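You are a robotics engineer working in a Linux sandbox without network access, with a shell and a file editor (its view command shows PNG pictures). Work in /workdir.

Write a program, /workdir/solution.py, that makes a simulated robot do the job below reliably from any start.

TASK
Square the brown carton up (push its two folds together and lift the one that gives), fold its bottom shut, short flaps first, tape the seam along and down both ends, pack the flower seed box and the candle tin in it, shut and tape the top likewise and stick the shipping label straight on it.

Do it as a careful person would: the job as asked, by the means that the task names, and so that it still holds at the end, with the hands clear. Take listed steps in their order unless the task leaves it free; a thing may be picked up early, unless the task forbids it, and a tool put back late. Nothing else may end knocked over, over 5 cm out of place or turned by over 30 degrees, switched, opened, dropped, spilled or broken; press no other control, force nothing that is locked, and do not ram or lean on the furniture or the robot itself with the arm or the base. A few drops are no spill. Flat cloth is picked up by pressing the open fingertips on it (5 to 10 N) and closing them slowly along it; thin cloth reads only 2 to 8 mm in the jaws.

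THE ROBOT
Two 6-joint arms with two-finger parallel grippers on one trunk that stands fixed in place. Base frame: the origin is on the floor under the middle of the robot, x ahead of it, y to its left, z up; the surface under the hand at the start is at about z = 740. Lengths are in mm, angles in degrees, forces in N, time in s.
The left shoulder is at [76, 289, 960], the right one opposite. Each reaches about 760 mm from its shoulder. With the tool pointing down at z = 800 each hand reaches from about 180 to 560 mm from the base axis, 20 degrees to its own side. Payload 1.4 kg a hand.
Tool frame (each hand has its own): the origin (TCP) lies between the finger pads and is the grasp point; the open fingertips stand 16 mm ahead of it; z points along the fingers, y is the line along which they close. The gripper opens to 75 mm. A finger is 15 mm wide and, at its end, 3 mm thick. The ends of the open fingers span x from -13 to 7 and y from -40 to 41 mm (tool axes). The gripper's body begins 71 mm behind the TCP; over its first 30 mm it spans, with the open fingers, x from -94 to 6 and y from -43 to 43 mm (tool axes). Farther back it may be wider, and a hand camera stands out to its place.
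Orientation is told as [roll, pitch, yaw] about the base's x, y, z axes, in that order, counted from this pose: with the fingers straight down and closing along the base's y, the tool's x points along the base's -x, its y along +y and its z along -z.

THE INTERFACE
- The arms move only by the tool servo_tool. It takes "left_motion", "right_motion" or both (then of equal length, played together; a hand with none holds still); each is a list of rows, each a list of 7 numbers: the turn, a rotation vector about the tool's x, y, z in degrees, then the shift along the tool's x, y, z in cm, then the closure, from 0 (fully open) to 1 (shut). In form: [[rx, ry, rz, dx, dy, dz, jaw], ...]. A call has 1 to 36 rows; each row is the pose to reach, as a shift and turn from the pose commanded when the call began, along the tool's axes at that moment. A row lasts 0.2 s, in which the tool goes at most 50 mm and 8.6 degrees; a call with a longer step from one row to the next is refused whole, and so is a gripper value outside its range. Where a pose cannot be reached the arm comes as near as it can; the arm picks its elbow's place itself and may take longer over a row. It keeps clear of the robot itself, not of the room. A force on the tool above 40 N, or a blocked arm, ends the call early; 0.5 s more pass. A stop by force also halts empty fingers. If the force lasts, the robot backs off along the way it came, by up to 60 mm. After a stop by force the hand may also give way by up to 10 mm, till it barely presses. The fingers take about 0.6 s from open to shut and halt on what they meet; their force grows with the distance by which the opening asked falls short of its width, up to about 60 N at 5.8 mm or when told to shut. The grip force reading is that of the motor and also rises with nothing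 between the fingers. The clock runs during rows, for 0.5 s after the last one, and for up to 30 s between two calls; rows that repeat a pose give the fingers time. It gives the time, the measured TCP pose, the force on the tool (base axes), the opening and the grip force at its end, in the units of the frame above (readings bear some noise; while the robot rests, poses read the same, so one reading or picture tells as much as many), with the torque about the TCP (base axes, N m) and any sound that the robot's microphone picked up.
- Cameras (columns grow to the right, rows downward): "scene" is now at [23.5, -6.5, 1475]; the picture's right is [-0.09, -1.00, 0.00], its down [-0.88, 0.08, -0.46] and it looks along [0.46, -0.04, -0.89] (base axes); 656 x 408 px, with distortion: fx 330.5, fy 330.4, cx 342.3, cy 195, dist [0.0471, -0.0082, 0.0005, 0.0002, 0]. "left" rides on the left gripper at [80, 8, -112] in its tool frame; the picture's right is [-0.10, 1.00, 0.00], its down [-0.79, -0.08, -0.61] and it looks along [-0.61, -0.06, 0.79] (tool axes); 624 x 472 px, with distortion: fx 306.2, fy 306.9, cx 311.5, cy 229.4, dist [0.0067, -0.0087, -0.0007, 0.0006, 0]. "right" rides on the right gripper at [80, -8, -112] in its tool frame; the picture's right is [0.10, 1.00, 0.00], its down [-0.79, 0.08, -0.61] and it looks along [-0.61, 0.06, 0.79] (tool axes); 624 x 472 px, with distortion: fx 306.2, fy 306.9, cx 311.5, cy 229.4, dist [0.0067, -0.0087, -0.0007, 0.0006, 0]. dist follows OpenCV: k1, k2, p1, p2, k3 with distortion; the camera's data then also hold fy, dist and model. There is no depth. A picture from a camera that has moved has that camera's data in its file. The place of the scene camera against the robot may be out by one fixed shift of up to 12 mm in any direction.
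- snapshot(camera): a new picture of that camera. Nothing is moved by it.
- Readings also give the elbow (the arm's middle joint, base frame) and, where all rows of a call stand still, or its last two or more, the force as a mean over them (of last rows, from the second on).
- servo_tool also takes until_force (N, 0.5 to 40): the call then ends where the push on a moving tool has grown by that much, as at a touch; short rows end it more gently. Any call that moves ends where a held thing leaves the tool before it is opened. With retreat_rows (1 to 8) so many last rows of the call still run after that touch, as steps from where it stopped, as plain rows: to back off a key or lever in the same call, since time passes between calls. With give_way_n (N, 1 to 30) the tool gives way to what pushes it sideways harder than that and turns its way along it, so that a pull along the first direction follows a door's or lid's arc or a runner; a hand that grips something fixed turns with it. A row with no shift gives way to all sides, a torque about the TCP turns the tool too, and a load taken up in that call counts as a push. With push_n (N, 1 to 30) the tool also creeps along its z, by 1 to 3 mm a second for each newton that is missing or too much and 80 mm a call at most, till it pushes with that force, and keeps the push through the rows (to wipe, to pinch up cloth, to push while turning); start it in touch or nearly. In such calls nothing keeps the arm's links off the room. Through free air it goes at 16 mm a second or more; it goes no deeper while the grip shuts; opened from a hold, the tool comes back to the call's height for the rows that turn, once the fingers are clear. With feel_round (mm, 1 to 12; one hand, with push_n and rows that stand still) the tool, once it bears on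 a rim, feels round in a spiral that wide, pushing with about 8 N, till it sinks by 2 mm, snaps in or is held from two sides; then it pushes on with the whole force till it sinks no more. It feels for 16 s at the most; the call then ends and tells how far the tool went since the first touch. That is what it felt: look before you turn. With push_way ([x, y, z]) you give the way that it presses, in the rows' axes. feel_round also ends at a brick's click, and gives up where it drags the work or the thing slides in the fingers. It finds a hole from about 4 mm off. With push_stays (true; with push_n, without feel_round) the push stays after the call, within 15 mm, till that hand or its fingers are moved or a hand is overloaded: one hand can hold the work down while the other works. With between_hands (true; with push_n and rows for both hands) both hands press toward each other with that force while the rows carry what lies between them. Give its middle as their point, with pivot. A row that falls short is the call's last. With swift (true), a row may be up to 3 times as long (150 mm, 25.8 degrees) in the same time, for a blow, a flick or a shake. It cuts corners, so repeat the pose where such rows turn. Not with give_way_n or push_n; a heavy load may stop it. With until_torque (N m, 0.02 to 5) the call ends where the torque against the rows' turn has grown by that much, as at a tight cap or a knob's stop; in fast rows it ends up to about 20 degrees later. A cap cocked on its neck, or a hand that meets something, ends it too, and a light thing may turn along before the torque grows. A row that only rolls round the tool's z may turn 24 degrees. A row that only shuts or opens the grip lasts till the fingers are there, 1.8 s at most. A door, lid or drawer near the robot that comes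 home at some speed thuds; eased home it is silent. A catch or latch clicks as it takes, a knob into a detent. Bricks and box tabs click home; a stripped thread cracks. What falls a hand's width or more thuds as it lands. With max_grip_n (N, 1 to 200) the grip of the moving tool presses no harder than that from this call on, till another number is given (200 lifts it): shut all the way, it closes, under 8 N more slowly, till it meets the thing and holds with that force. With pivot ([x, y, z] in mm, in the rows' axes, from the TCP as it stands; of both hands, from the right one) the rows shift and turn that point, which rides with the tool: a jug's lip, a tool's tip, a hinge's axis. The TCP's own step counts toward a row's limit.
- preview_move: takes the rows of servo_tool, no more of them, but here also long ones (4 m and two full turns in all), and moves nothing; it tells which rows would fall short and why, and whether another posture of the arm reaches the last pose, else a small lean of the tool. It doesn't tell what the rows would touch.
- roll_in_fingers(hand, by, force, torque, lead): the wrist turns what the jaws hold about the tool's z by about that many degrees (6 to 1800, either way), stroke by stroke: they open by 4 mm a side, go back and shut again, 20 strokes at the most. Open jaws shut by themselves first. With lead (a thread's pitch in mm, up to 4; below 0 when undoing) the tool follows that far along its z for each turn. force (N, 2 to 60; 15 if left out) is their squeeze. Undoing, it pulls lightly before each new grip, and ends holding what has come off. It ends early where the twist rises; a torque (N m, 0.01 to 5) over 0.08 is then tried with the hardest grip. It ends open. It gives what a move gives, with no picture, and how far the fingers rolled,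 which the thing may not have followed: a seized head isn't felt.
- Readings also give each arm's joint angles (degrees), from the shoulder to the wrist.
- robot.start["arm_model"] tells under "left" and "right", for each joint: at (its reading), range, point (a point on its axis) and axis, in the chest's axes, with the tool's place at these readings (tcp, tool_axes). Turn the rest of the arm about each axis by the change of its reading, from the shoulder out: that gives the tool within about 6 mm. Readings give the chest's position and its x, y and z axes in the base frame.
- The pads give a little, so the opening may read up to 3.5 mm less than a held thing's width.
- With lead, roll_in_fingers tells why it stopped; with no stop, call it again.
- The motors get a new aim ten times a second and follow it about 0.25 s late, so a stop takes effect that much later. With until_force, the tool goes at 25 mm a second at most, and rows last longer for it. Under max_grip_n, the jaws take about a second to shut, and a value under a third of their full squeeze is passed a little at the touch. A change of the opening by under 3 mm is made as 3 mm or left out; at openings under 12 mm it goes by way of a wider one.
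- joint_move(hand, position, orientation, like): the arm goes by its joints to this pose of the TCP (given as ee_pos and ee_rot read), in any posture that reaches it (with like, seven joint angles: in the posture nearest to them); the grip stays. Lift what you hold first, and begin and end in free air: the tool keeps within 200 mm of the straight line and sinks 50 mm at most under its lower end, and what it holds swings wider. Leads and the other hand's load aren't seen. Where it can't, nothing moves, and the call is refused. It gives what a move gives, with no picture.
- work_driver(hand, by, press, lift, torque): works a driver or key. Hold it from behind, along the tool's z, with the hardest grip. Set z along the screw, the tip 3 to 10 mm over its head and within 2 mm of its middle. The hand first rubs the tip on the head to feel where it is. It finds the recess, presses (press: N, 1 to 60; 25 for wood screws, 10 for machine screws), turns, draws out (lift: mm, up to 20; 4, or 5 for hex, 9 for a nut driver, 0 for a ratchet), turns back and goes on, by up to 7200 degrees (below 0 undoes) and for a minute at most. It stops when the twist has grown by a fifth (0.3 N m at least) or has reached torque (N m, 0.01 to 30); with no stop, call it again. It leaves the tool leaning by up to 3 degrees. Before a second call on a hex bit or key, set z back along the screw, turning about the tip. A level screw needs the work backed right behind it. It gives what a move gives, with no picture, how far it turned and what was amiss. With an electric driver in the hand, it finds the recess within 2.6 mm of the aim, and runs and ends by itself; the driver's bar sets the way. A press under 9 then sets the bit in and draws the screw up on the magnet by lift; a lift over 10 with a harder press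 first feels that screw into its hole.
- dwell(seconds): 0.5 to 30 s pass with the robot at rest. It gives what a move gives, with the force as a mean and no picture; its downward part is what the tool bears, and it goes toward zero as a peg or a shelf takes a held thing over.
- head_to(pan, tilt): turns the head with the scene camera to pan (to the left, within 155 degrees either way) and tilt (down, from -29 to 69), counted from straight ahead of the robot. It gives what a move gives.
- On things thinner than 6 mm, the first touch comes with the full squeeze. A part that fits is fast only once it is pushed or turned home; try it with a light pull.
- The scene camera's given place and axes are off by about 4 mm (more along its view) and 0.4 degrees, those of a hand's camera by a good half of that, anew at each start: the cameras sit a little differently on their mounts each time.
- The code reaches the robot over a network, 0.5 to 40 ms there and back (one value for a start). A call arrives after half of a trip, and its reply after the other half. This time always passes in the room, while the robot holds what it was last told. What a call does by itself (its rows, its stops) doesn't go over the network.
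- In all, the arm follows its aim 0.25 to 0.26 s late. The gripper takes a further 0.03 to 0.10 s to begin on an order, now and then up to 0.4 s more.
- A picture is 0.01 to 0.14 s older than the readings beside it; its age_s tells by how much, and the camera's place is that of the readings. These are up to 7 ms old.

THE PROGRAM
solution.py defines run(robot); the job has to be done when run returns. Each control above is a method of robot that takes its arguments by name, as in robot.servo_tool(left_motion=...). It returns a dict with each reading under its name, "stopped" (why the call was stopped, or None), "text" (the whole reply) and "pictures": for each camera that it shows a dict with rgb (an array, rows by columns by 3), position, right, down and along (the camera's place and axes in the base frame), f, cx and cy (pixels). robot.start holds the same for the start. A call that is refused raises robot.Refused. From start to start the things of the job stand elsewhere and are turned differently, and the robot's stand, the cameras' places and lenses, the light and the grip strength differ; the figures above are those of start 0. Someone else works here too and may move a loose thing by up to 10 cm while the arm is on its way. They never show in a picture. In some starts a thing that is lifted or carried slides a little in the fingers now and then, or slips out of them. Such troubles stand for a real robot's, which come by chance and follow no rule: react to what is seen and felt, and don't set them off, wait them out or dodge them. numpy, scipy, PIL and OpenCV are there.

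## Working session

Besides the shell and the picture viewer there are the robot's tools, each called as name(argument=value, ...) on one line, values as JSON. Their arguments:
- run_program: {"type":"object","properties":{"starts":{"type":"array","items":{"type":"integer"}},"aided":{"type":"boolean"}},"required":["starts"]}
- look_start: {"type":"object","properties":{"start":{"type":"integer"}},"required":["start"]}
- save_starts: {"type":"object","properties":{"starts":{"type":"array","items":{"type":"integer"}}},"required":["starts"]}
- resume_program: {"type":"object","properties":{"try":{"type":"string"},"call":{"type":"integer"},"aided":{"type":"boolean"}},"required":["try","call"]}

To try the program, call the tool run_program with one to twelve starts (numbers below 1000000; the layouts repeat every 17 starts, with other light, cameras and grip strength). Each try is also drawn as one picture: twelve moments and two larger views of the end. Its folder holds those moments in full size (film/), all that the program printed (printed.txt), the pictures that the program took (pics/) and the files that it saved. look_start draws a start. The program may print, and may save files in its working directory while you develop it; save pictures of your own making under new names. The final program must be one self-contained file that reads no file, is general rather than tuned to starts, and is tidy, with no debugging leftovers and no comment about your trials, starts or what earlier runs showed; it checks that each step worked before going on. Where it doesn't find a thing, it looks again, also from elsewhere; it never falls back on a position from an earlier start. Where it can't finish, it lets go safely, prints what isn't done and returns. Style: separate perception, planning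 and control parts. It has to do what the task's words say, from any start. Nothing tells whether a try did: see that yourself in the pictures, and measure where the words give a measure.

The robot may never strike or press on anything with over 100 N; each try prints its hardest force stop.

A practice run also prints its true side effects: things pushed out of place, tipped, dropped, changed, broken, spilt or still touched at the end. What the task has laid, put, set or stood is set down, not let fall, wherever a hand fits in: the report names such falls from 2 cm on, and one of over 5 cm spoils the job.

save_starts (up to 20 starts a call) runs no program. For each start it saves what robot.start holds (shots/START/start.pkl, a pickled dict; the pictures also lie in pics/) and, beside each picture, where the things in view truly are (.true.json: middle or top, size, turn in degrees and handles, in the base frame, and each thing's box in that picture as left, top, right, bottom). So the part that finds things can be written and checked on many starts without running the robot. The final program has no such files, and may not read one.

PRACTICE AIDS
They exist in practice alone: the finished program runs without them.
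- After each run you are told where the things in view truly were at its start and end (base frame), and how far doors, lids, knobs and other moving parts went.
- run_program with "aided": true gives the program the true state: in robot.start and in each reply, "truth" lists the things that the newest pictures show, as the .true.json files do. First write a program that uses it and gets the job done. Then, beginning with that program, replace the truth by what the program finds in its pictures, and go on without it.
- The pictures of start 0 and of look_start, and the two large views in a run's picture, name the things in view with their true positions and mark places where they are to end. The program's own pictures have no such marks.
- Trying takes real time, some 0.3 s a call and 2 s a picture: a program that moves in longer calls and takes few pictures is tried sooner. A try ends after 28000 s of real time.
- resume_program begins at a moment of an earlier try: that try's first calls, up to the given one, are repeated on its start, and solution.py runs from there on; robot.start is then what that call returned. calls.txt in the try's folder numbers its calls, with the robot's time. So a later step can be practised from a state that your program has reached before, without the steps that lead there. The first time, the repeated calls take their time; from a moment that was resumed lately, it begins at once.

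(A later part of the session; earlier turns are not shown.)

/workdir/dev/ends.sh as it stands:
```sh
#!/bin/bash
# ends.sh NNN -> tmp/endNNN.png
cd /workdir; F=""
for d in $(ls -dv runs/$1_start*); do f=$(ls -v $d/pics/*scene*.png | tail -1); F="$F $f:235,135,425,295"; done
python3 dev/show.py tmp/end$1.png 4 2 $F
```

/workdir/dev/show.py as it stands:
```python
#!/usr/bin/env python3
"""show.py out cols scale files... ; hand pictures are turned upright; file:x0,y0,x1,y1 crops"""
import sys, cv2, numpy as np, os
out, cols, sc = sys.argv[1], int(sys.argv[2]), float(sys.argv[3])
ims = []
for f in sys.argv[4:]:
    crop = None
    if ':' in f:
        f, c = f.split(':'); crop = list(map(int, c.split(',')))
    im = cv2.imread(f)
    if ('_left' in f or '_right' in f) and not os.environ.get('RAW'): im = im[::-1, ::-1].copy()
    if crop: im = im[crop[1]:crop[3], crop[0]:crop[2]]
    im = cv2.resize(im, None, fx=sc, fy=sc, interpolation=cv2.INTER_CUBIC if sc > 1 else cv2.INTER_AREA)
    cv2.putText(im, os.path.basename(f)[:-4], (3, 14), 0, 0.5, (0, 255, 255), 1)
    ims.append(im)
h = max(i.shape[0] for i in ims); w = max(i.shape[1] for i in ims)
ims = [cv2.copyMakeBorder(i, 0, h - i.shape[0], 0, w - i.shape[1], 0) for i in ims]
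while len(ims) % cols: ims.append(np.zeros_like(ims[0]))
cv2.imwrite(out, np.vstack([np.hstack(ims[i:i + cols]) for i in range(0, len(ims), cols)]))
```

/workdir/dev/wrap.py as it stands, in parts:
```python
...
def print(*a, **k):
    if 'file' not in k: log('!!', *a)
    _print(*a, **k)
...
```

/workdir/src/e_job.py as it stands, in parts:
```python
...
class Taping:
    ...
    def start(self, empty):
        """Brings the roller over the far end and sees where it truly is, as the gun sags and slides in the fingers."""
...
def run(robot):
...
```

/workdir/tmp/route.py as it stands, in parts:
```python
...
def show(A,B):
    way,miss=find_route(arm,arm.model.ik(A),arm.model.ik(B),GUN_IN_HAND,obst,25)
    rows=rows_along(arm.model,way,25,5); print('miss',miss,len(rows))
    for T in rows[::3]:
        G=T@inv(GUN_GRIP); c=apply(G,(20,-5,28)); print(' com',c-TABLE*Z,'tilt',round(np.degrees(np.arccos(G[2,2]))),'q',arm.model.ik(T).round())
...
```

run_program(starts=[242,243,244,245,246,247,250,251,254,257])

```text
start 242: the program ran to its end; ended at 1220 s after 1240 calls; force stops 0; side effects: none; picture: runs/161_start242/film.png
truly, at the start (base frame, mm): brown carton middle [399.0, -160.0, 742.0], turned -95.0 degrees; flower seed box middle [315.0, 69.0, 760.0], turned 167.0 degrees; brown carton inside top [355.0, -156.0, 818.0], turned -95.0 degrees; candle tin middle [388.0, 216.0, 761.0], turned 12.0 degrees; shipping label middle [567.0, 91.0, 815.0], turned -122.0 degrees; brown carton left bottom flap middle [318.0, -117.0, 748.0], turned to 0.0 degrees (shut 90.0, open 0.0); brown carton front bottom flap middle [311.0, -152.0, 742.0], turned to 0.0 degrees (shut 90.0, open 0.0); brown carton left wall middle [402.0, -125.0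, 748.0], turned to 2.0 degrees (shut 90.0, open 0.0); brown carton back bottom flap middle [297.0, -301.0, 751.0], turned to 0.0 degrees (shut 90.0, open 0.0); brown carton left top flap middle [487.0, -133.0, 748.0], turned to 0.0 degrees (shut 90.0, open 0.0); brown carton back wall middle [385.0, -310.0, 751.0], turned to 178.0 degrees (shut 90.0, open 0.0); brown carton front top flap middle [488.0, -169.0, 742.0], turned to 0.0 degrees (shut 90.0, open 0.0); spare tape roll middle [385.0, 355.0, 764.0], turned -90.0 degrees; brown carton back top flap middle [473.0, -318.0, 751.0], turned to 0.0 degrees (shut 90.0, open 0.0); label feeder middle [589.0, 77.0, 777.0], turned -122.0 degrees; spare printer roll middle [605.0, 325.0, 780.0], turned -90.0 degrees
truly, at the end (base frame, mm): brown carton middle [452.0, -184.0, 792.0], turned -167.0 degrees; shipping label middle [428.0, -85.0, 845.0], turned -77.0 degrees; spare tape roll middle [385.0, 355.0, 764.0], turned -90.0 degrees; green tape gun middle [461.0, -523.0, 769.0], turned 5.0 degrees; spare tape roll middle [465.0, -755.0, 764.0], turned -90.0 degrees; brown carton back wall middle [411.0, -36.0, 792.0], turned to 92.6 degrees (shut 90.0, open 0.0); brown carton right wall middle [322.0, -135.0, 792.0], turned to 87.4 degrees (shut 90.0, open 0.0); spare printer roll middle [605.0, 325.0, 780.0], turned -90.0 degrees; brown carton right top flap middle [359.0, -125.0, 839.0], turned to 90.0 degrees (shut 90.0, open 0.0); brown carton back top flap middle [419.0, -73.0, 843.0], turned to 90.3 degrees (shut 90.0, open 0.0)
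truly, parts that move: brown carton left bottom flap turns from 90 (shut) to 0 (open) degrees: 0 at the start, 0 to 143.4 on the way, 89.7 at the end; brown carton front bottom flap turns from 90 (shut) to 0 (open) degrees: 0 at the start, -0.8 to 90.3 on the way, 90 at the end; brown carton left wall turns from 90 (shut) to 0 (open) degrees: 2 at the start, 2 to 135 on the way, 87.4 at the end; brown carton back bottom flap turns from 90 (shut) to 0 (open) degrees: 0 at the start, -13.4 to 90.3 on the way, 90.2 at the end; brown carton left top flap turns from 90 (shut) to 0 (open) degrees: 0 at the start, 0 to 148.5 on the way, 90.2 at the end; brown carton back wall turns from 90 (shut) to 0 (open) degrees: 178 at the start, 45 to 178 on the way, 92.6 at the end; brown carton front top flap turns from 90 (shut) to 0 (open) degrees: 0 at the start, -2.2 to 90.3 on the way, 90.2 at the end; brown carton back top flap turns from 90 (shut) to 0 (open) degrees: 0 at the start, -3.4 to 90.3 on the way, 90.3 at the end
trouble: stopped in row 11 (right hand): the held thing left the tool
done

start 243: the program ran to its end; ended at 1342 s after 1351 calls; force stops 0; side effects: none; picture: runs/161_start243/film.png
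truly, at the start (base frame, mm): brown carton middle [475.0, -182.0, 742.0], turned -65.0 degrees; flower seed box middle [421.0, 6.0, 760.0], turned 166.0 degrees; brown carton inside top [435.0, -201.0, 818.0], turned -65.0 degrees; candle tin middle [580.0, 129.0, 761.0], turned 157.0 degrees; shipping label middle [657.0, -62.0, 815.0], turned -60.0 degrees; brown carton left bottom flap middle [383.0, -186.0, 748.0], turned to 0.0 degrees (shut 90.0, open 0.0); brown carton front bottom flap middle [395.0, -220.0, 742.0], turned to 0.0 degrees (shut 90.0, open 0.0); brown carton left wall middle [460.0, -150.0, 748.0], turned to 2.0 degrees (shut 90.0, open 0.0); brown carton back bottom flap middle [459.0, -355.0, 751.0], turned to 0.0 degrees (shut 90.0, open 0.0); brown carton left top flap middle [537.0, -114.0, 748.0], turned to 0.0 degrees (shut 90.0, open 0.0); brown carton back wall middle [539.0, -317.0, 751.0], turned to 178.0 degrees (shut 90.0, open 0.0); brown carton front top flap middle [555.0, -144.0, 742.0], turned to 0.0 degrees (shut 90.0, open 0.0); brown carton back top flap middle [620.0, -279.0, 751.0], turned to 0.0 degrees (shut 90.0, open 0.0); spare tape roll middle [485.0, 255.0, 764.0], turned -90.0 degrees; label feeder middle [679.0, -49.0, 777.0], turned -60.0 degrees
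truly, at the end (base frame, mm): brown carton middle [451.0, -16.0, 792.0], turned -173.0 degrees; brown carton inside top [441.0, 60.0, 748.0], turned -173.0 degrees; candle tin middle [424.0, 78.0, 766.0], turned 179.0 degrees; shipping label middle [442.0, 35.0, 845.0], turned -82.0 degrees; brown carton right top flap middle [364.0, 52.0, 839.0], turned to 90.0 degrees (shut 90.0, open 0.0); brown carton back top flap middle [430.0, 97.0, 843.0], turned to 90.2 degrees (shut 90.0, open 0.0); brown carton back wall middle [425.0, 135.0, 792.0], turned to 92.6 degrees (shut 90.0, open 0.0); brown carton right wall middle [327.0, 45.0, 792.0], turned to 87.4 degrees (shut 90.0, open 0.0); spare tape roll middle [485.0, 255.0, 764.0], turned -90.0 degrees; brown carton front top flap middle [446.0, 22.0, 843.0], turned to 90.3 degrees (shut 90.0, open 0.0)
truly, parts that move: brown carton left bottom flap turns from 90 (shut) to 0 (open) degrees: 0 at the start, 0 to 144.5 on the way, 89.7 at the end; brown carton front bottom flap turns from 90 (shut) to 0 (open) degrees: 0 at the start, -0.6 to 90.3 on the way, 90 at the end; brown carton left wall turns from 90 (shut) to 0 (open) degrees: 2 at the start, 2 to 135 on the way, 87.4 at the end; brown carton back bottom flap turns from 90 (shut) to 0 (open) degrees: 0 at the start, -13.5 to 90.3 on the way, 90.2 at the end; brown carton left top flap turns from 90 (shut) to 0 (open) degrees: 0 at the start, 0 to 147.6 on the way, 90 at the end; brown carton back wall turns from 90 (shut) to 0 (open) degrees: 178 at the start, 45 to 178 on the way, 92.6 at the end; brown carton front top flap turns from 90 (shut) to 0 (open) degrees: 0 at the start, -2.2 to 90.3 on the way, 90.3 at the end; brown carton back top flap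 turns from 90 (shut) to 0 (open) degrees: 0 at the start, -0.5 to 90.3 on the way, 90.2 at the end
trouble: the candle tin has been moved
trouble: stopped in row 6 (left hand): the held thing left the tool
done

start 244: the program ran to its end; ended at 1182 s after 1206 calls; force stops 0; side effects: none; picture: runs/161_start244/film.png
truly, at the start (base frame, mm): brown carton middle [407.0, -192.0, 742.0], turned -107.0 degrees; flower seed box middle [256.0, -60.0, 760.0], turned -85.0 degrees; brown carton inside top [365.0, -178.0, 818.0], turned -107.0 degrees; candle tin middle [313.0, 134.0, 761.0], turned 113.0 degrees; shipping label middle [433.0, 127.0, 815.0], turned -54.0 degrees; brown carton back bottom flap middle [278.0, -308.0, 751.0], turned to 0.0 degrees (shut 90.0, open 0.0); brown carton front bottom flap middle [322.0, -165.0, 742.0], turned to 0.0 degrees (shut 90.0, open 0.0); brown carton left bottom flap middle [337.0, -133.0, 748.0], turned to 0.0 degrees (shut 90.0, open 0.0); brown carton back wall middle [363.0, -335.0, 751.0], turned to 178.0 degrees (shut 90.0, open 0.0); brown carton left wall middle [418.0, -158.0, 748.0], turned to 2.0 degrees (shut 90.0, open 0.0); brown carton back top flap middle [448.0, -361.0, 751.0], turned to 0.0 degrees (shut 90.0, open 0.0); brown carton front top flap middle [492.0, -218.0, 742.0], turned to 0.0 degrees (shut 90.0, open 0.0); brown carton left top flap middle [499.0, -183.0, 748.0], turned to 0.0 degrees (shut 90.0, open 0.0); label feeder middle [454.0, 143.0, 777.0], turned -54.0 degrees; spare tape roll middle [385.0, 305.0, 764.0], turned -90.0 degrees; green tape gun middle [506.0, -524.0, 769.0], turned 10.0 degrees
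truly, at the end (base frame, mm): brown carton middle [457.0, -189.0, 792.0], turned -166.0 degrees; shipping label middle [432.0, -88.0, 845.0], turned -76.0 degrees; spare tape roll middle [385.0, 305.0, 764.0], turned -90.0 degrees; label feeder middle [454.0, 143.0, 777.0], turned -54.0 degrees; green tape gun middle [498.0, -527.0, 769.0], turned 10.0 degrees; brown carton right wall middle [327.0, -141.0, 792.0], turned to 87.4 degrees (shut 90.0, open 0.0); brown carton back wall middle [414.0, -41.0, 792.0], turned to 92.6 degrees (shut 90.0, open 0.0); brown carton right top flap middle [364.0, -131.0, 839.0], turned to 90.0 degrees (shut 90.0, open 0.0); spare printer roll middle [605.0, 275.0, 780.0], turned -90.0 degrees
truly, parts that move: brown carton back bottom flap turns from 90 (shut) to 0 (open) degrees: 0 at the start, -13.1 to 90.3 on the way, 90 at the end; brown carton front bottom flap turns from 90 (shut) to 0 (open) degrees: 0 at the start, -1.5 to 90.3 on the way, 90 at the end; brown carton left bottom flap turns from 90 (shut) to 0 (open) degrees: 0 at the start, 0 to 147.3 on the way, 89.7 at the end; brown carton back wall turns from 90 (shut) to 0 (open) degrees: 178 at the start, 45 to 178 on the way, 92.6 at the end; brown carton left wall turns from 90 (shut) to 0 (open) degrees: 2 at the start, 2 to 135 on the way, 87.4 at the end; brown carton back top flap turns from 90 (shut) to 0 (open) degrees: 0 at the start, -0.6 to 90.3 on the way, 90.3 at the end; brown carton front top flap turns from 90 (shut) to 0 (open) degrees: 0 at the start, -2.5 to 90.4 on the way, 90.3 at the end; brown carton left top flap turns from 90 (shut) to 0 (open) degrees: 0 at the start, 0 to 151.2 on the way, 92.4 at the end
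done

start 245: the program ran to its end; ended at 1230 s after 1206 calls; force stops 0; side effects: none; picture: runs/161_start245/film.png
truly, at the start (base frame, mm): brown carton middle [439.0, -166.0, 742.0], turned -104.0 degrees; flower seed box middle [393.0, 54.0, 760.0], turned -5.0 degrees; brown carton inside top [396.0, -155.0, 818.0], turned -104.0 degrees; candle tin middle [365.0, 161.0, 761.0], turned 73.0 degrees; shipping label middle [621.0, 59.0, 815.0], turned -82.0 degrees; brown carton left bottom flap middle [365.0, -111.0, 748.0], turned to 0.0 degrees (shut 90.0, open 0.0); brown carton front bottom flap middle [353.0, -144.0, 742.0], turned to 0.0 degrees (shut 90.0, open 0.0); brown carton back bottom flap middle [315.0, -289.0, 751.0], turned to 0.0 degrees (shut 90.0, open 0.0); brown carton left wall middle [447.0, -132.0, 748.0], turned to 2.0 degrees (shut 90.0, open 0.0); brown carton back wall middle [401.0, -311.0, 751.0], turned to 178.0 degrees (shut 90.0, open 0.0); spare tape roll middle [435.0, 305.0, 764.0], turned -90.0 degrees; brown carton left top flap middle [530.0, -153.0, 748.0], turned to 0.0 degrees (shut 90.0, open 0.0); brown carton front top flap middle [525.0, -188.0, 742.0], turned to 0.0 degrees (shut 90.0, open 0.0); brown carton back top flap middle [487.0, -333.0, 751.0], turned to 0.0 degrees (shut 90.0, open 0.0); label feeder middle [646.0, 63.0, 777.0], turned -82.0 degrees; spare printer roll middle [655.0, 275.0, 780.0], turned -90.0 degrees
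truly, at the end (base frame, mm): brown carton middle [455.0, -183.0, 792.0], turned -168.0 degrees; candle tin middle [420.0, -94.0, 766.0], turned -95.0 degrees; shipping label middle [442.0, -139.0, 845.0], turned -78.0 degrees; spare tape roll middle [435.0, 305.0, 764.0], turned -90.0 degrees; green tape gun middle [536.0, -650.0, 769.0], turned -7.0 degrees; brown carton back wall middle [420.0, -34.0, 792.0], turned to 91.4 degrees (shut 90.0, open 0.0)
truly, parts that move: brown carton left bottom flap turns from 90 (shut) to 0 (open) degrees: 0 at the start, 0 to 142.7 on the way, 89.7 at the end; brown carton front bottom flap turns from 90 (shut) to 0 (open) degrees: 0 at the start, -0.6 to 90.3 on the way, 90 at the end; brown carton back bottom flap turns from 90 (shut) to 0 (open) degrees: 0 at the start, -12.1 to 90.3 on the way, 90 at the end; brown carton left wall turns from 90 (shut) to 0 (open) degrees: 2 at the start, 2 to 135 on the way, 88.6 at the end; brown carton back wall turns from 90 (shut) to 0 (open) degrees: 178 at the start, 45 to 178 on the way, 91.4 at the end; brown carton left top flap turns from 90 (shut) to 0 (open) degrees: 0 at the start, 0 to 148 on the way, 90 at the end; brown carton front top flap turns from 90 (shut) to 0 (open) degrees: 0 at the start, -3 to 90.3 on the way, 90.3 at the end; brown carton back top flap turns from 90 (shut) to 0 (open) degrees: 0 at the start, -0.7 to 90.3 on the way, 90.2 at the end
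trouble: stopped in row 7 (left hand): the held thing left the tool
done

start 246: the program ran to its end; ended at 1211 s after 1232 calls; force stops 0; side effects: none; picture: runs/161_start246/film.png
truly, at the start (base frame, mm): brown carton middle [419.0, -165.0, 742.0], turned -86.0 degrees; flower seed box middle [402.0, 94.0, 760.0], turned 97.0 degrees; brown carton inside top [374.0, -168.0, 818.0], turned -86.0 degrees; candle tin middle [396.0, 254.0, 761.0], turned -19.0 degrees; shipping label middle [572.0, 125.0, 815.0], turned -81.0 degrees; brown carton left bottom flap middle [332.0, -136.0, 748.0], turned to 0.0 degrees (shut 90.0, open 0.0); brown carton front bottom flap middle [330.0, -171.0, 742.0], turned to 0.0 degrees (shut 90.0, open 0.0); brown carton left wall middle [417.0, -130.0, 748.0], turned to 2.0 degrees (shut 90.0, open 0.0); spare tape roll middle [435.0, 355.0, 764.0], turned -90.0 degrees; brown carton back bottom flap middle [340.0, -321.0, 751.0], turned to 0.0 degrees (shut 90.0, open 0.0); brown carton left top flap middle [501.0, -125.0, 748.0], turned to 0.0 degrees (shut 90.0, open 0.0); brown carton front top flap middle [507.0, -159.0, 742.0], turned to 0.0 degrees (shut 90.0, open 0.0); brown carton back wall middle [429.0, -315.0, 751.0], turned to 178.0 degrees (shut 90.0, open 0.0); brown carton back top flap middle [517.0, -309.0, 751.0], turned to 0.0 degrees (shut 90.0, open 0.0)
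truly, at the end (base frame, mm): brown carton middle [451.0, -185.0, 792.0], turned -167.0 degrees; shipping label middle [428.0, -82.0, 845.0], turned -76.0 degrees; spare tape roll middle [435.0, 355.0, 764.0], turned -90.0 degrees; green tape gun middle [508.0, -602.0, 769.0], turned 1.0 degrees; brown carton back wall middle [409.0, -37.0, 792.0], turned to 92.6 degrees (shut 90.0, open 0.0); brown carton right wall middle [321.0, -137.0, 792.0], turned to 87.4 degrees (shut 90.0, open 0.0); brown carton right top flap middle [358.0, -126.0, 839.0], turned to 90.0 degrees (shut 90.0, open 0.0)
truly, parts that move: brown carton left bottom flap turns from 90 (shut) to 0 (open) degrees: 0 at the start, 0 to 146.8 on the way, 89.7 at the end; brown carton front bottom flap turns from 90 (shut) to 0 (open) degrees: 0 at the start, -1.3 to 90.3 on the way, 90 at the end; brown carton left wall turns from 90 (shut) to 0 (open) degrees: 2 at the start, 2 to 135 on the way, 87.4 at the end; brown carton back bottom flap turns from 90 (shut) to 0 (open) degrees: 0 at the start, -13.1 to 90.3 on the way, 90 at the end; brown carton left top flap turns from 90 (shut) to 0 (open) degrees: 0 at the start, 0 to 150 on the way, 91 at the end; brown carton front top flap turns from 90 (shut) to 0 (open) degrees: 0 at the start, -2 to 90.3 on the way, 90.3 at the end; brown carton back wall turns from 90 (shut) to 0 (open) degrees: 178 at the start, 45 to 178 on the way, 92.6 at the end; brown carton back top flap turns from 90 (shut) to 0 (open) degrees: 0 at the start, -1.3 to 90.3 on the way, 90.3 at the end
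trouble: stopped in row 14 (right hand): the held thing left the tool
trouble: stopped in row 5 (right hand): the held thing left the tool
done

start 247: the program ran to its end; ended at 1210 s after 1211 calls; force stops 0; side effects: none; picture: runs/161_start247/film.png
truly, at the start (base frame, mm): brown carton middle [482.0, -253.0, 742.0], turned -89.0 degrees; flower seed box middle [461.0, -54.0, 760.0], turned 169.0 degrees; brown carton inside top [438.0, -253.0, 818.0], turned -89.0 degrees; candle tin middle [391.0, 61.0, 761.0], turned -118.0 degrees; shipping label middle [595.0, 63.0, 815.0], turned -113.0 degrees; brown carton front bottom flap middle [394.0, -254.0, 742.0], turned to 0.0 degrees (shut 90.0, open 0.0); brown carton left bottom flap middle [397.0, -219.0, 748.0], turned to 0.0 degrees (shut 90.0, open 0.0); brown carton back bottom flap middle [396.0, -404.0, 751.0], turned to 0.0 degrees (shut 90.0, open 0.0); brown carton left wall middle [482.0, -217.0, 748.0], turned to 2.0 degrees (shut 90.0, open 0.0); brown carton back wall middle [484.0, -402.0, 751.0], turned to 178.0 degrees (shut 90.0, open 0.0); brown carton front top flap middle [571.0, -251.0, 742.0], turned to 0.0 degrees (shut 90.0, open 0.0); brown carton left top flap middle [567.0, -216.0, 748.0], turned to 0.0 degrees (shut 90.0, open 0.0); brown carton back top flap middle [573.0, -401.0, 751.0], turned to 0.0 degrees (shut 90.0, open 0.0); spare tape roll middle [485.0, 255.0, 764.0], turned -90.0 degrees; green tape gun middle [550.0, -579.0, 769.0], turned 6.0 degrees; label feeder middle [619.0, 53.0, 777.0], turned -113.0 degrees
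truly, at the end (base frame, mm): brown carton middle [462.0, -183.0, 792.0], turned -166.0 degrees; shipping label middle [436.0, -80.0, 845.0], turned -77.0 degrees; spare tape roll middle [485.0, 255.0, 764.0], turned -90.0 degrees; green tape gun middle [553.0, -586.0, 769.0], turned 5.0 degrees; brown carton back wall middle [420.0, -35.0, 792.0], turned to 92.6 degrees (shut 90.0, open 0.0)
truly, parts that move: brown carton front bottom flap turns from 90 (shut) to 0 (open) degrees: 0 at the start, -0.7 to 90.3 on the way, 90 at the end; brown carton left bottom flap turns from 90 (shut) to 0 (open) degrees: 0 at the start, 0 to 147.9 on the way, 89.7 at the end; brown carton back bottom flap turns from 90 (shut) to 0 (open) degrees: 0 at the start, -14.7 to 90.3 on the way, 90 at the end; brown carton left wall turns from 90 (shut) to 0 (open) degrees: 2 at the start, 2 to 135 on the way, 87.4 at the end; brown carton back wall turns from 90 (shut) to 0 (open) degrees: 178 at the start, 45 to 178 on the way, 92.6 at the end; brown carton front top flap turns from 90 (shut) to 0 (open) degrees: 0 at the start, -2.8 to 90.3 on the way, 90.2 at the end; brown carton left top flap turns from 90 (shut) to 0 (open) degrees: 0 at the start, 0 to 145.2 on the way, 90 at the end; brown carton back top flap turns from 90 (shut) to 0 (open) degrees: 0 at the start, -7.2 to 90.3 on the way, 90.3 at the end
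done

start 250: the program ran to its end; ended at 1186 s after 1227 calls; force stops 0; side effects: none; picture: runs/161_start250/film.png
truly, at the start (base frame, mm): brown carton middle [445.0, -132.0, 742.0], turned -78.0 degrees; flower seed box middle [276.0, 130.0, 760.0], turned 114.0 degrees; brown carton inside top [402.0, -142.0, 818.0], turned -78.0 degrees; candle tin middle [300.0, 231.0, 761.0], turned -129.0 degrees; shipping label middle [593.0, 70.0, 815.0], turned -86.0 degrees; brown carton left bottom flap middle [355.0, -116.0, 748.0], turned to 0.0 degrees (shut 90.0, open 0.0); brown carton front bottom flap middle [359.0, -151.0, 742.0], turned to 0.0 degrees (shut 90.0, open 0.0); brown carton left wall middle [438.0, -98.0, 748.0], turned to 2.0 degrees (shut 90.0, open 0.0); brown carton back bottom flap middle [390.0, -298.0, 751.0], turned to 0.0 degrees (shut 90.0, open 0.0); brown carton left top flap middle [521.0, -80.0, 748.0], turned to 0.0 degrees (shut 90.0, open 0.0); brown carton back wall middle [477.0, -279.0, 751.0], turned to 178.0 degrees (shut 90.0, open 0.0); brown carton front top flap middle [532.0, -114.0, 742.0], turned to 0.0 degrees (shut 90.0, open 0.0); spare tape roll middle [385.0, 355.0, 764.0], turned -90.0 degrees; brown carton back top flap middle [564.0, -260.0, 751.0], turned to 0.0 degrees (shut 90.0, open 0.0); label feeder middle [619.0, 72.0, 777.0], turned -86.0 degrees
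truly, at the end (base frame, mm): brown carton middle [450.0, -183.0, 792.0], turned -167.0 degrees; shipping label middle [427.0, -76.0, 845.0], turned -76.0 degrees; spare tape roll middle [385.0, 355.0, 764.0], turned -90.0 degrees; green tape gun middle [477.0, -535.0, 769.0], turned 14.0 degrees; spare tape roll middle [465.0, -755.0, 764.0], turned -90.0 degrees; brown carton back wall middle [411.0, -34.0, 792.0], turned to 92.6 degrees (shut 90.0, open 0.0); brown carton right wall middle [321.0, -133.0, 792.0], turned to 87.4 degrees (shut 90.0, open 0.0); brown carton right top flap middle [358.0, -123.0, 839.0], turned to 90.0 degrees (shut 90.0, open 0.0); spare printer roll middle [605.0, 325.0, 780.0], turned -90.0 degrees
truly, parts that move: brown carton left bottom flap turns from 90 (shut) to 0 (open) degrees: 0 at the start, 0 to 143.6 on the way, 89.7 at the end; brown carton front bottom flap turns from 90 (shut) to 0 (open) degrees: 0 at the start, -0.8 to 90.3 on the way, 90 at the end; brown carton left wall turns from 90 (shut) to 0 (open) degrees: 2 at the start, 2 to 135 on the way, 87.4 at the end; brown carton back bottom flap turns from 90 (shut) to 0 (open) degrees: 0 at the start, -11.5 to 90.3 on the way, 90 at the end; brown carton left top flap turns from 90 (shut) to 0 (open) degrees: 0 at the start, 0 to 145.8 on the way, 90 at the end; brown carton back wall turns from 90 (shut) to 0 (open) degrees: 178 at the start, 45 to 178 on the way, 92.6 at the end; brown carton front top flap turns from 90 (shut) to 0 (open) degrees: 0 at the start, -1.5 to 90.4 on the way, 90.3 at the end; brown carton back top flap turns from 90 (shut) to 0 (open) degrees: 0 at the start, -1 to 90.3 on the way, 90.3 at the end
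done

start 251: the program ran to its end; ended at 1224 s after 1255 calls; force stops 0; side effects: none; picture: runs/161_start251/film.png
truly, at the start (base frame, mm): brown carton middle [389.0, -217.0, 742.0], turned -100.0 degrees; flower seed box middle [335.0, -7.0, 760.0], turned 78.0 degrees; brown carton inside top [345.0, -209.0, 818.0], turned -100.0 degrees; candle tin middle [301.0, 100.0, 761.0], turned -118.0 degrees; shipping label middle [536.0, 24.0, 815.0], turned -104.0 degrees; brown carton back bottom flap middle [275.0, -348.0, 751.0], turned to 0.0 degrees (shut 90.0, open 0.0); brown carton front bottom flap middle [301.0, -201.0, 742.0], turned to 0.0 degrees (shut 90.0, open 0.0); brown carton left bottom flap middle [312.0, -167.0, 748.0], turned to 0.0 degrees (shut 90.0, open 0.0); brown carton back wall middle [362.0, -364.0, 751.0], turned to 178.0 degrees (shut 90.0, open 0.0); brown carton left wall middle [395.0, -182.0, 748.0], turned to 2.0 degrees (shut 90.0, open 0.0); spare tape roll middle [385.0, 255.0, 764.0], turned -90.0 degrees; brown carton back top flap middle [450.0, -380.0, 751.0], turned to 0.0 degrees (shut 90.0, open 0.0); brown carton front top flap middle [476.0, -232.0, 742.0], turned to 0.0 degrees (shut 90.0, open 0.0); brown carton left top flap middle [479.0, -197.0, 748.0], turned to 0.0 degrees (shut 90.0, open 0.0); label feeder middle [561.0, 18.0, 777.0], turned -104.0 degrees; leaflet middle [674.0, -318.0, 873.0], turned -101.0 degrees
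truly, at the end (base frame, mm): shipping label middle [441.0, -130.0, 845.0], turned -82.0 degrees; spare tape roll middle [385.0, 255.0, 764.0], turned -90.0 degrees; green tape gun middle [481.0, -666.0, 769.0], turned -12.0 degrees; brown carton right wall middle [331.0, -174.0, 792.0], turned to 87.4 degrees (shut 90.0, open 0.0); brown carton right top flap middle [368.0, -167.0, 839.0], turned to 90.0 degrees (shut 90.0, open 0.0); brown carton front top flap middle [450.0, -195.0, 843.0], turned to 90.3 degrees (shut 90.0, open 0.0)
truly, parts that move: brown carton back bottom flap turns from 90 (shut) to 0 (open) degrees: 0 at the start, -14 to 90.3 on the way, 90 at the end; brown carton front bottom flap turns from 90 (shut) to 0 (open) degrees: 0 at the start, -1 to 90.3 on the way, 90 at the end; brown carton left bottom flap turns from 90 (shut) to 0 (open) degrees: 0 at the start, 0 to 144.3 on the way, 89.7 at the end; brown carton back wall turns from 90 (shut) to 0 (open) degrees: 178 at the start, 45 to 178 on the way, 92.6 at the end; brown carton left wall turns from 90 (shut) to 0 (open) degrees: 2 at the start, 2 to 135 on the way, 87.4 at the end; brown carton back top flap turns from 90 (shut) to 0 (open) degrees: 0 at the start, -5.2 to 90.3 on the way, 90.2 at the end; brown carton front top flap turns from 90 (shut) to 0 (open) degrees: 0 at the start, -2 to 90.4 on the way, 90.3 at the end; brown carton left top flap turns from 90 (shut) to 0 (open) degrees: 0 at the start, 0 to 151 on the way, 91.6 at the end
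done

start 254: the program ran to its end; ended at 1224 s after 1253 calls; force stops 0; side effects: none; picture: runs/161_start254/film.png
truly, at the start (base frame, mm): brown carton middle [395.0, -209.0, 742.0], turned -89.0 degrees; flower seed box middle [259.0, -55.0, 760.0], turned -117.0 degrees; brown carton inside top [351.0, -210.0, 818.0], turned -89.0 degrees; candle tin middle [320.0, 46.0, 761.0], turned 178.0 degrees; shipping label middle [542.0, 20.0, 815.0], turned -58.0 degrees; brown carton back bottom flap middle [309.0, -360.0, 751.0], turned to 0.0 degrees (shut 90.0, open 0.0); brown carton front bottom flap middle [306.0, -211.0, 742.0], turned to 0.0 degrees (shut 90.0, open 0.0); brown carton left bottom flap middle [310.0, -175.0, 748.0], turned to 0.0 degrees (shut 90.0, open 0.0); brown carton back wall middle [397.0, -359.0, 751.0], turned to 178.0 degrees (shut 90.0, open 0.0); brown carton left wall middle [395.0, -174.0, 748.0], turned to 2.0 degrees (shut 90.0, open 0.0); brown carton back top flap middle [486.0, -358.0, 751.0], turned to 0.0 degrees (shut 90.0, open 0.0); brown carton front top flap middle [484.0, -208.0, 742.0], turned to 0.0 degrees (shut 90.0, open 0.0); brown carton left top flap middle [480.0, -173.0, 748.0], turned to 0.0 degrees (shut 90.0, open 0.0); spare tape roll middle [335.0, 255.0, 764.0], turned -90.0 degrees; label feeder middle [564.0, 34.0, 777.0], turned -58.0 degrees; leaflet middle [642.0, -290.0, 873.0], turned -96.0 degrees
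truly, at the end (base frame, mm): brown carton middle [435.0, -220.0, 792.0], turned -172.0 degrees; candle tin middle [404.0, -126.0, 766.0], turned -125.0 degrees; shipping label middle [429.0, -168.0, 845.0], turned -81.0 degrees; spare tape roll middle [335.0, 255.0, 764.0], turned -90.0 degrees; green tape gun middle [447.0, -632.0, 769.0], turned -7.0 degrees; spare printer roll middle [555.0, 225.0, 780.0], turned -90.0 degrees; brown carton right top flap middle [348.0, -153.0, 839.0], turned to 90.6 degrees (shut 90.0, open 0.0); brown carton right wall middle [310.0, -160.0, 792.0], turned to 87.4 degrees (shut 90.0, open 0.0); brown carton front top flap middle [429.0, -182.0, 843.0], turned to 90.3 degrees (shut 90.0, open 0.0)
truly, parts that move: brown carton back bottom flap turns from 90 (shut) to 0 (open) degrees: 0 at the start, -13.7 to 90.3 on the way, 90.2 at the end; brown carton front bottom flap turns from 90 (shut) to 0 (open) degrees: 0 at the start, -0.9 to 90.3 on the way, 90 at the end; brown carton left bottom flap turns from 90 (shut) to 0 (open) degrees: 0 at the start, 0 to 146 on the way, 89.7 at the end; brown carton back wall turns from 90 (shut) to 0 (open) degrees: 178 at the start, 45 to 178 on the way, 92.6 at the end; brown carton left wall turns from 90 (shut) to 0 (open) degrees: 2 at the start, 2 to 135 on the way, 87.4 at the end; brown carton back top flap turns from 90 (shut) to 0 (open) degrees: 0 at the start, -0.4 to 90.3 on the way, 90.2 at the end; brown carton front top flap turns from 90 (shut) to 0 (open) degrees: 0 at the start, -2.3 to 90.3 on the way, 90.3 at the end; brown carton left top flap turns from 90 (shut) to 0 (open) degrees: 0 at the start, 0 to 142 on the way, 90 at the end
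done

start 257: the program ran to its end; ended at 1238 s after 1262 calls; force stops 0; side effects: none; picture: runs/161_start257/film.png
truly, at the start (base frame, mm): brown carton middle [465.0, -229.0, 742.0], turned -93.0 degrees; flower seed box middle [363.0, 52.0, 760.0], turned -86.0 degrees; brown carton inside top [421.0, -227.0, 818.0], turned -93.0 degrees; candle tin middle [465.0, 140.0, 761.0], turned -118.0 degrees; shipping label middle [617.0, 58.0, 815.0], turned -114.0 degrees; brown carton left bottom flap middle [382.0, -190.0, 748.0], turned to 0.0 degrees (shut 90.0, open 0.0); brown carton front bottom flap middle [377.0, -225.0, 742.0], turned to 0.0 degrees (shut 90.0, open 0.0); brown carton left wall middle [467.0, -194.0, 748.0], turned to 2.0 degrees (shut 90.0, open 0.0); brown carton back bottom flap middle [370.0, -375.0, 751.0], turned to 0.0 degrees (shut 90.0, open 0.0); brown carton back wall middle [459.0, -379.0, 751.0], turned to 178.0 degrees (shut 90.0, open 0.0); brown carton left top flap middle [552.0, -198.0, 748.0], turned to 0.0 degrees (shut 90.0, open 0.0); brown carton front top flap middle [554.0, -233.0, 742.0], turned to 0.0 degrees (shut 90.0, open 0.0); brown carton back top flap middle [548.0, -383.0, 751.0], turned to 0.0 degrees (shut 90.0, open 0.0); spare tape roll middle [435.0, 255.0, 764.0], turned -90.0 degrees; label feeder middle [641.0, 48.0, 777.0], turned -114.0 degrees; leaflet middle [770.0, -277.0, 873.0], turned -84.0 degrees
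truly, at the end (base frame, mm): brown carton middle [458.0, -163.0, 792.0], turned -162.0 degrees; shipping label middle [427.0, -58.0, 845.0], turned -72.0 degrees; spare tape roll middle [435.0, 255.0, 764.0], turned -90.0 degrees; brown carton back wall middle [405.0, -19.0, 792.0], turned to 92.6 degrees (shut 90.0, open 0.0); green tape gun middle [529.0, -630.0, 769.0], turned 15.0 degrees; brown carton back top flap middle [417.0, -55.0, 843.0], turned to 90.3 degrees (shut 90.0, open 0.0)
truly, parts that move: brown carton left bottom flap turns from 90 (shut) to 0 (open) degrees: 0 at the start, 0 to 145.5 on the way, 89.7 at the end; brown carton front bottom flap turns from 90 (shut) to 0 (open) degrees: 0 at the start, -1.2 to 90.3 on the way, 90 at the end; brown carton left wall turns from 90 (shut) to 0 (open) degrees: 2 at the start, 2 to 135 on the way, 87.4 at the end; brown carton back bottom flap turns from 90 (shut) to 0 (open) degrees: 0 at the start, -11.6 to 90.3 on the way, 90 at the end; brown carton back wall turns from 90 (shut) to 0 (open) degrees: 178 at the start, 45 to 178 on the way, 92.6 at the end; brown carton left top flap turns from 90 (shut) to 0 (open) degrees: 0 at the start, 0 to 147.2 on the way, 90 at the end; brown carton front top flap turns from 90 (shut) to 0 (open) degrees: 0 at the start, -3.1 to 90.4 on the way, 90.2 at the end; brown carton back top flap turns from 90 (shut) to 0 (open) degrees: 0 at the start, -0.4 to 90.3 on the way, 90.3 at the end
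done
```

```bash
cd /workdir && dev/ends.sh 161; python3 - <<'E'
import glob,os,re,subprocess
packed=[]
for d in sorted(glob.glob('runs/161_start*')):
    fs=sorted(glob.glob(d+'/pics/*.png'),key=lambda f:int(os.path.basename(f).split('_')[0]))[3:]
    k=''.join(os.path.basename(f).split('_')[1][0] for f in fs)
    n=[int(os.path.basename(f).split('_')[0]) for f in fs]
    if d[-3:] in ('242','243','245','246'):
        print(d[-3:],' '.join(f'{a}{b}' for a,b in zip(n,k)))
    m=[m for m in re.finditer('(ll|rr)s{6,}',k) if n[m.start()]>700][-1]
    packed.append(fs[m.start()+3]+':170,135,400,315')
subprocess.run(['python3','dev/show.py','tmp/a.png','4','1.7',*packed])
E
```

```text
242 7s 12l 17l 22l 27l 32l 40r 46r 51r 56r 61r 64s 69l 76l 106s 120s 134s 148s 162s 166l 171l 175l 180l 184l 191r 195r 200r 204r 208r 212s 222s 264s 275s 291s 296s 358s 363s 376s 383s 463s 469r 475r 506s 507s 653s 666s 695s 704s 721s 727l 731l 748s 763s 769l 775l 792s 807s 814s 867s 870s 883s 890s 948s 954r 958r 985s 986s 1125s 1135r 1141r 1167s 1175l 1177l 1196s 1205s 1281s
243 7s 12l 16l 21l 26l 32l 41r 47r 52r 57r 62r 65s 73l 79l 107s 118l 124l 154s 164s 178s 182l 186l 191l 196l 200l 207r 211r 215r 220r 224r 227s 237s 279s 286s 302s 309s 359s 362s 375s 382s 451s 461r 467r 484s 488r 494r 520s 521s 654s 663s 692s 703s 720s 730l 736l 753s 768s 778l 784l 791s 795l 801l 828s 838l 844l 862s 867l 873l 890s 905s 912s 979s 988s 1001s 1008s 1082s 1092r 1098r 1125s 1126s 1260s 1265s 1280s 1286r 1288r 1307s 1312s 1389s
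245 7s 12l 17l 21l 26l 30l 38r 44r 49r 54r 59r 63s 70l 77l 105s 115s 129s 133l 138l 142l 147l 151l 158r 162r 167r 172r 176r 179s 193s 235s 240s 256s 263s 321s 324s 337s 344s 428s 436r 442r 466s 467s 611s 622s 651s 660s 677s 685l 691l 708s 723s 730l 734l 752s 756l 762l 779s 794s 801s 846s 853s 866s 873s 939s 947r 954r 983s 984s 1126s 1136r 1138r 1157s 1166s 1243s
246 7s 13l 19l 24l 29l 33l 41r 45r 50r 55r 60r 63s 71l 77l 107s 121s 135s 139l 144l 149l 154l 158l 165r 169r 174r 178r 183r 186s 200s 242s 253s 269s 276s 330s 333s 346s 353s 420s 426r 430r 456s 466r 472r 494s 495s 637s 650s 679s 690s 707s 717l 723l 740s 755s 765l 771l 788s 803s 810s 867s 870s 883s 890s 956s 966r 972r 997s 1001r 1005r 1028s 1029s 1159s 1165l 1167l 1186s 1191s 1269s
```

View /workdir/tmp/end161.png

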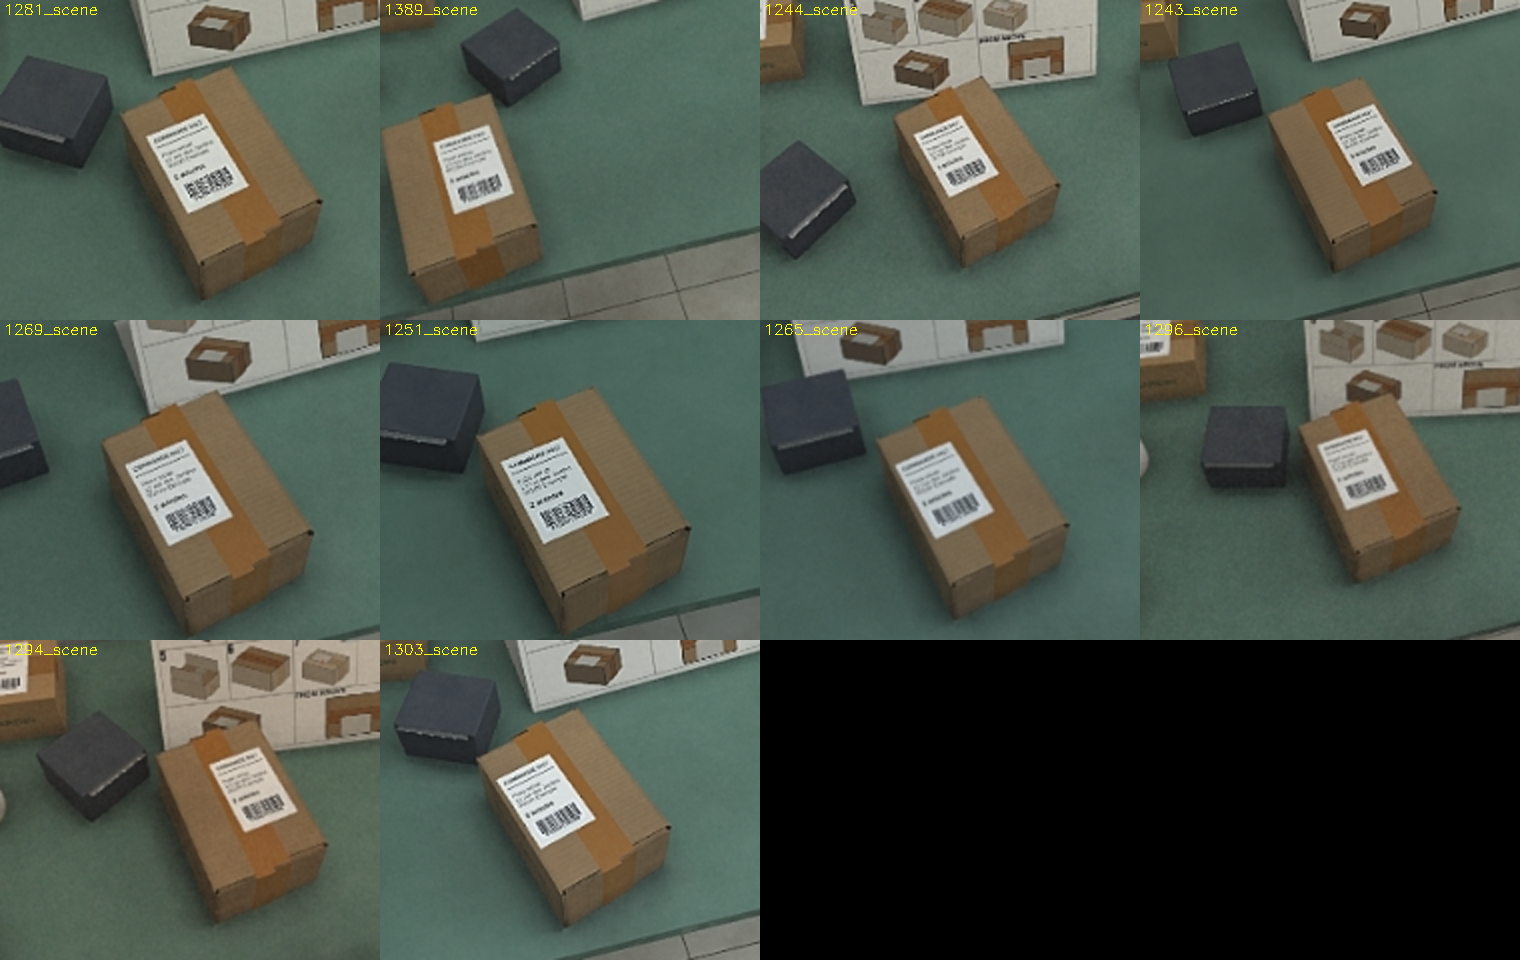

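View /workdir/tmp/a.png

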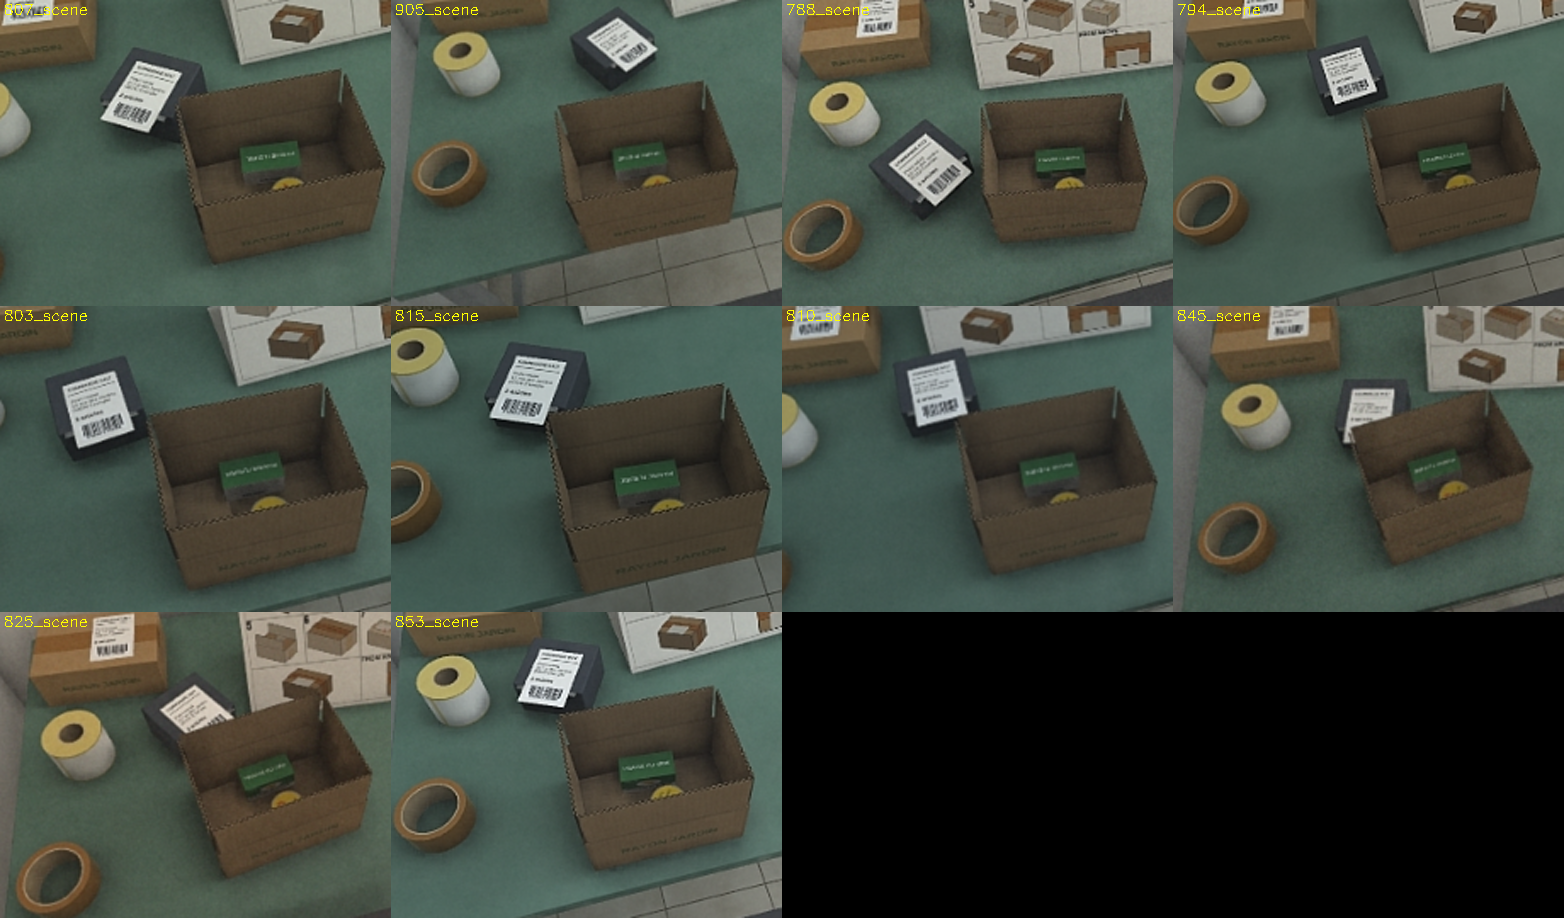

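```bash
cd /workdir && python3 - <<'E'
import glob,os,re,subprocess
out=[]
for d in sorted(glob.glob('runs/161_start*')):
    fs=sorted(glob.glob(d+'/pics/*.png'),key=lambda f:int(os.path.basename(f).split('_')[0]))[3:]
    h=[f for f in fs if 'scene' not in f]
    out+= [[f for f in h if 'left' in f and 640<int(os.path.basename(f).split('_')[0])<900][-2], h[-2]]
subprocess.run(['python3','dev/show.py','tmp/a.png','5','0.5',*out])
E
cmp solution.py tmp/final_161.py && echo same; rm -rf src_ctx23; cp -r src src_ctx23
```

```text
same
```

View /workdir/tmp/a.png

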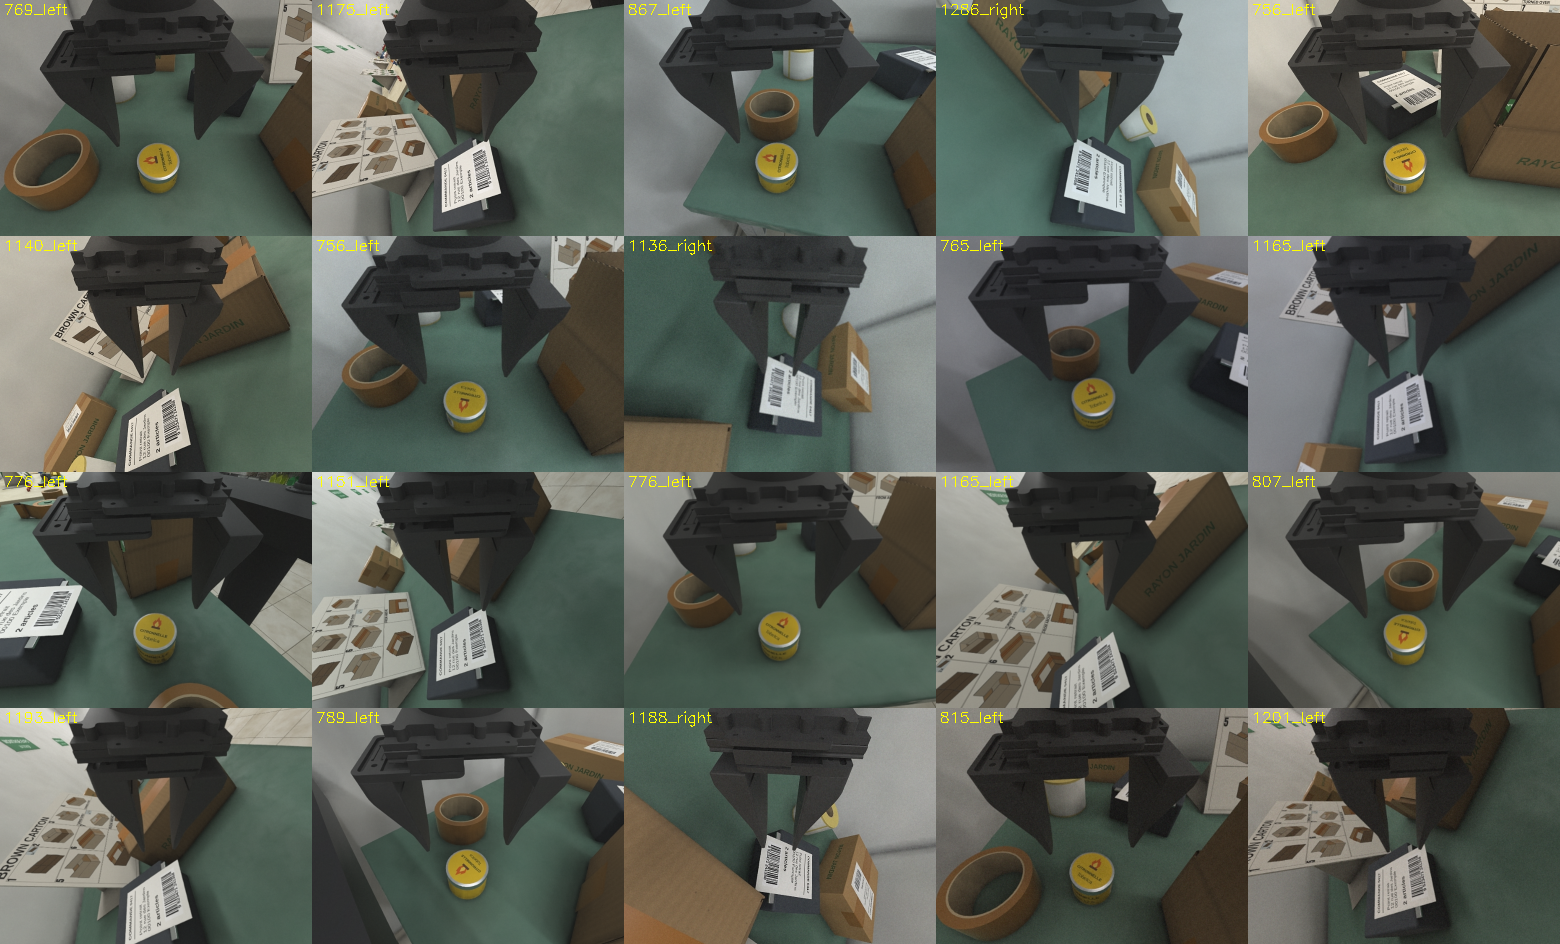

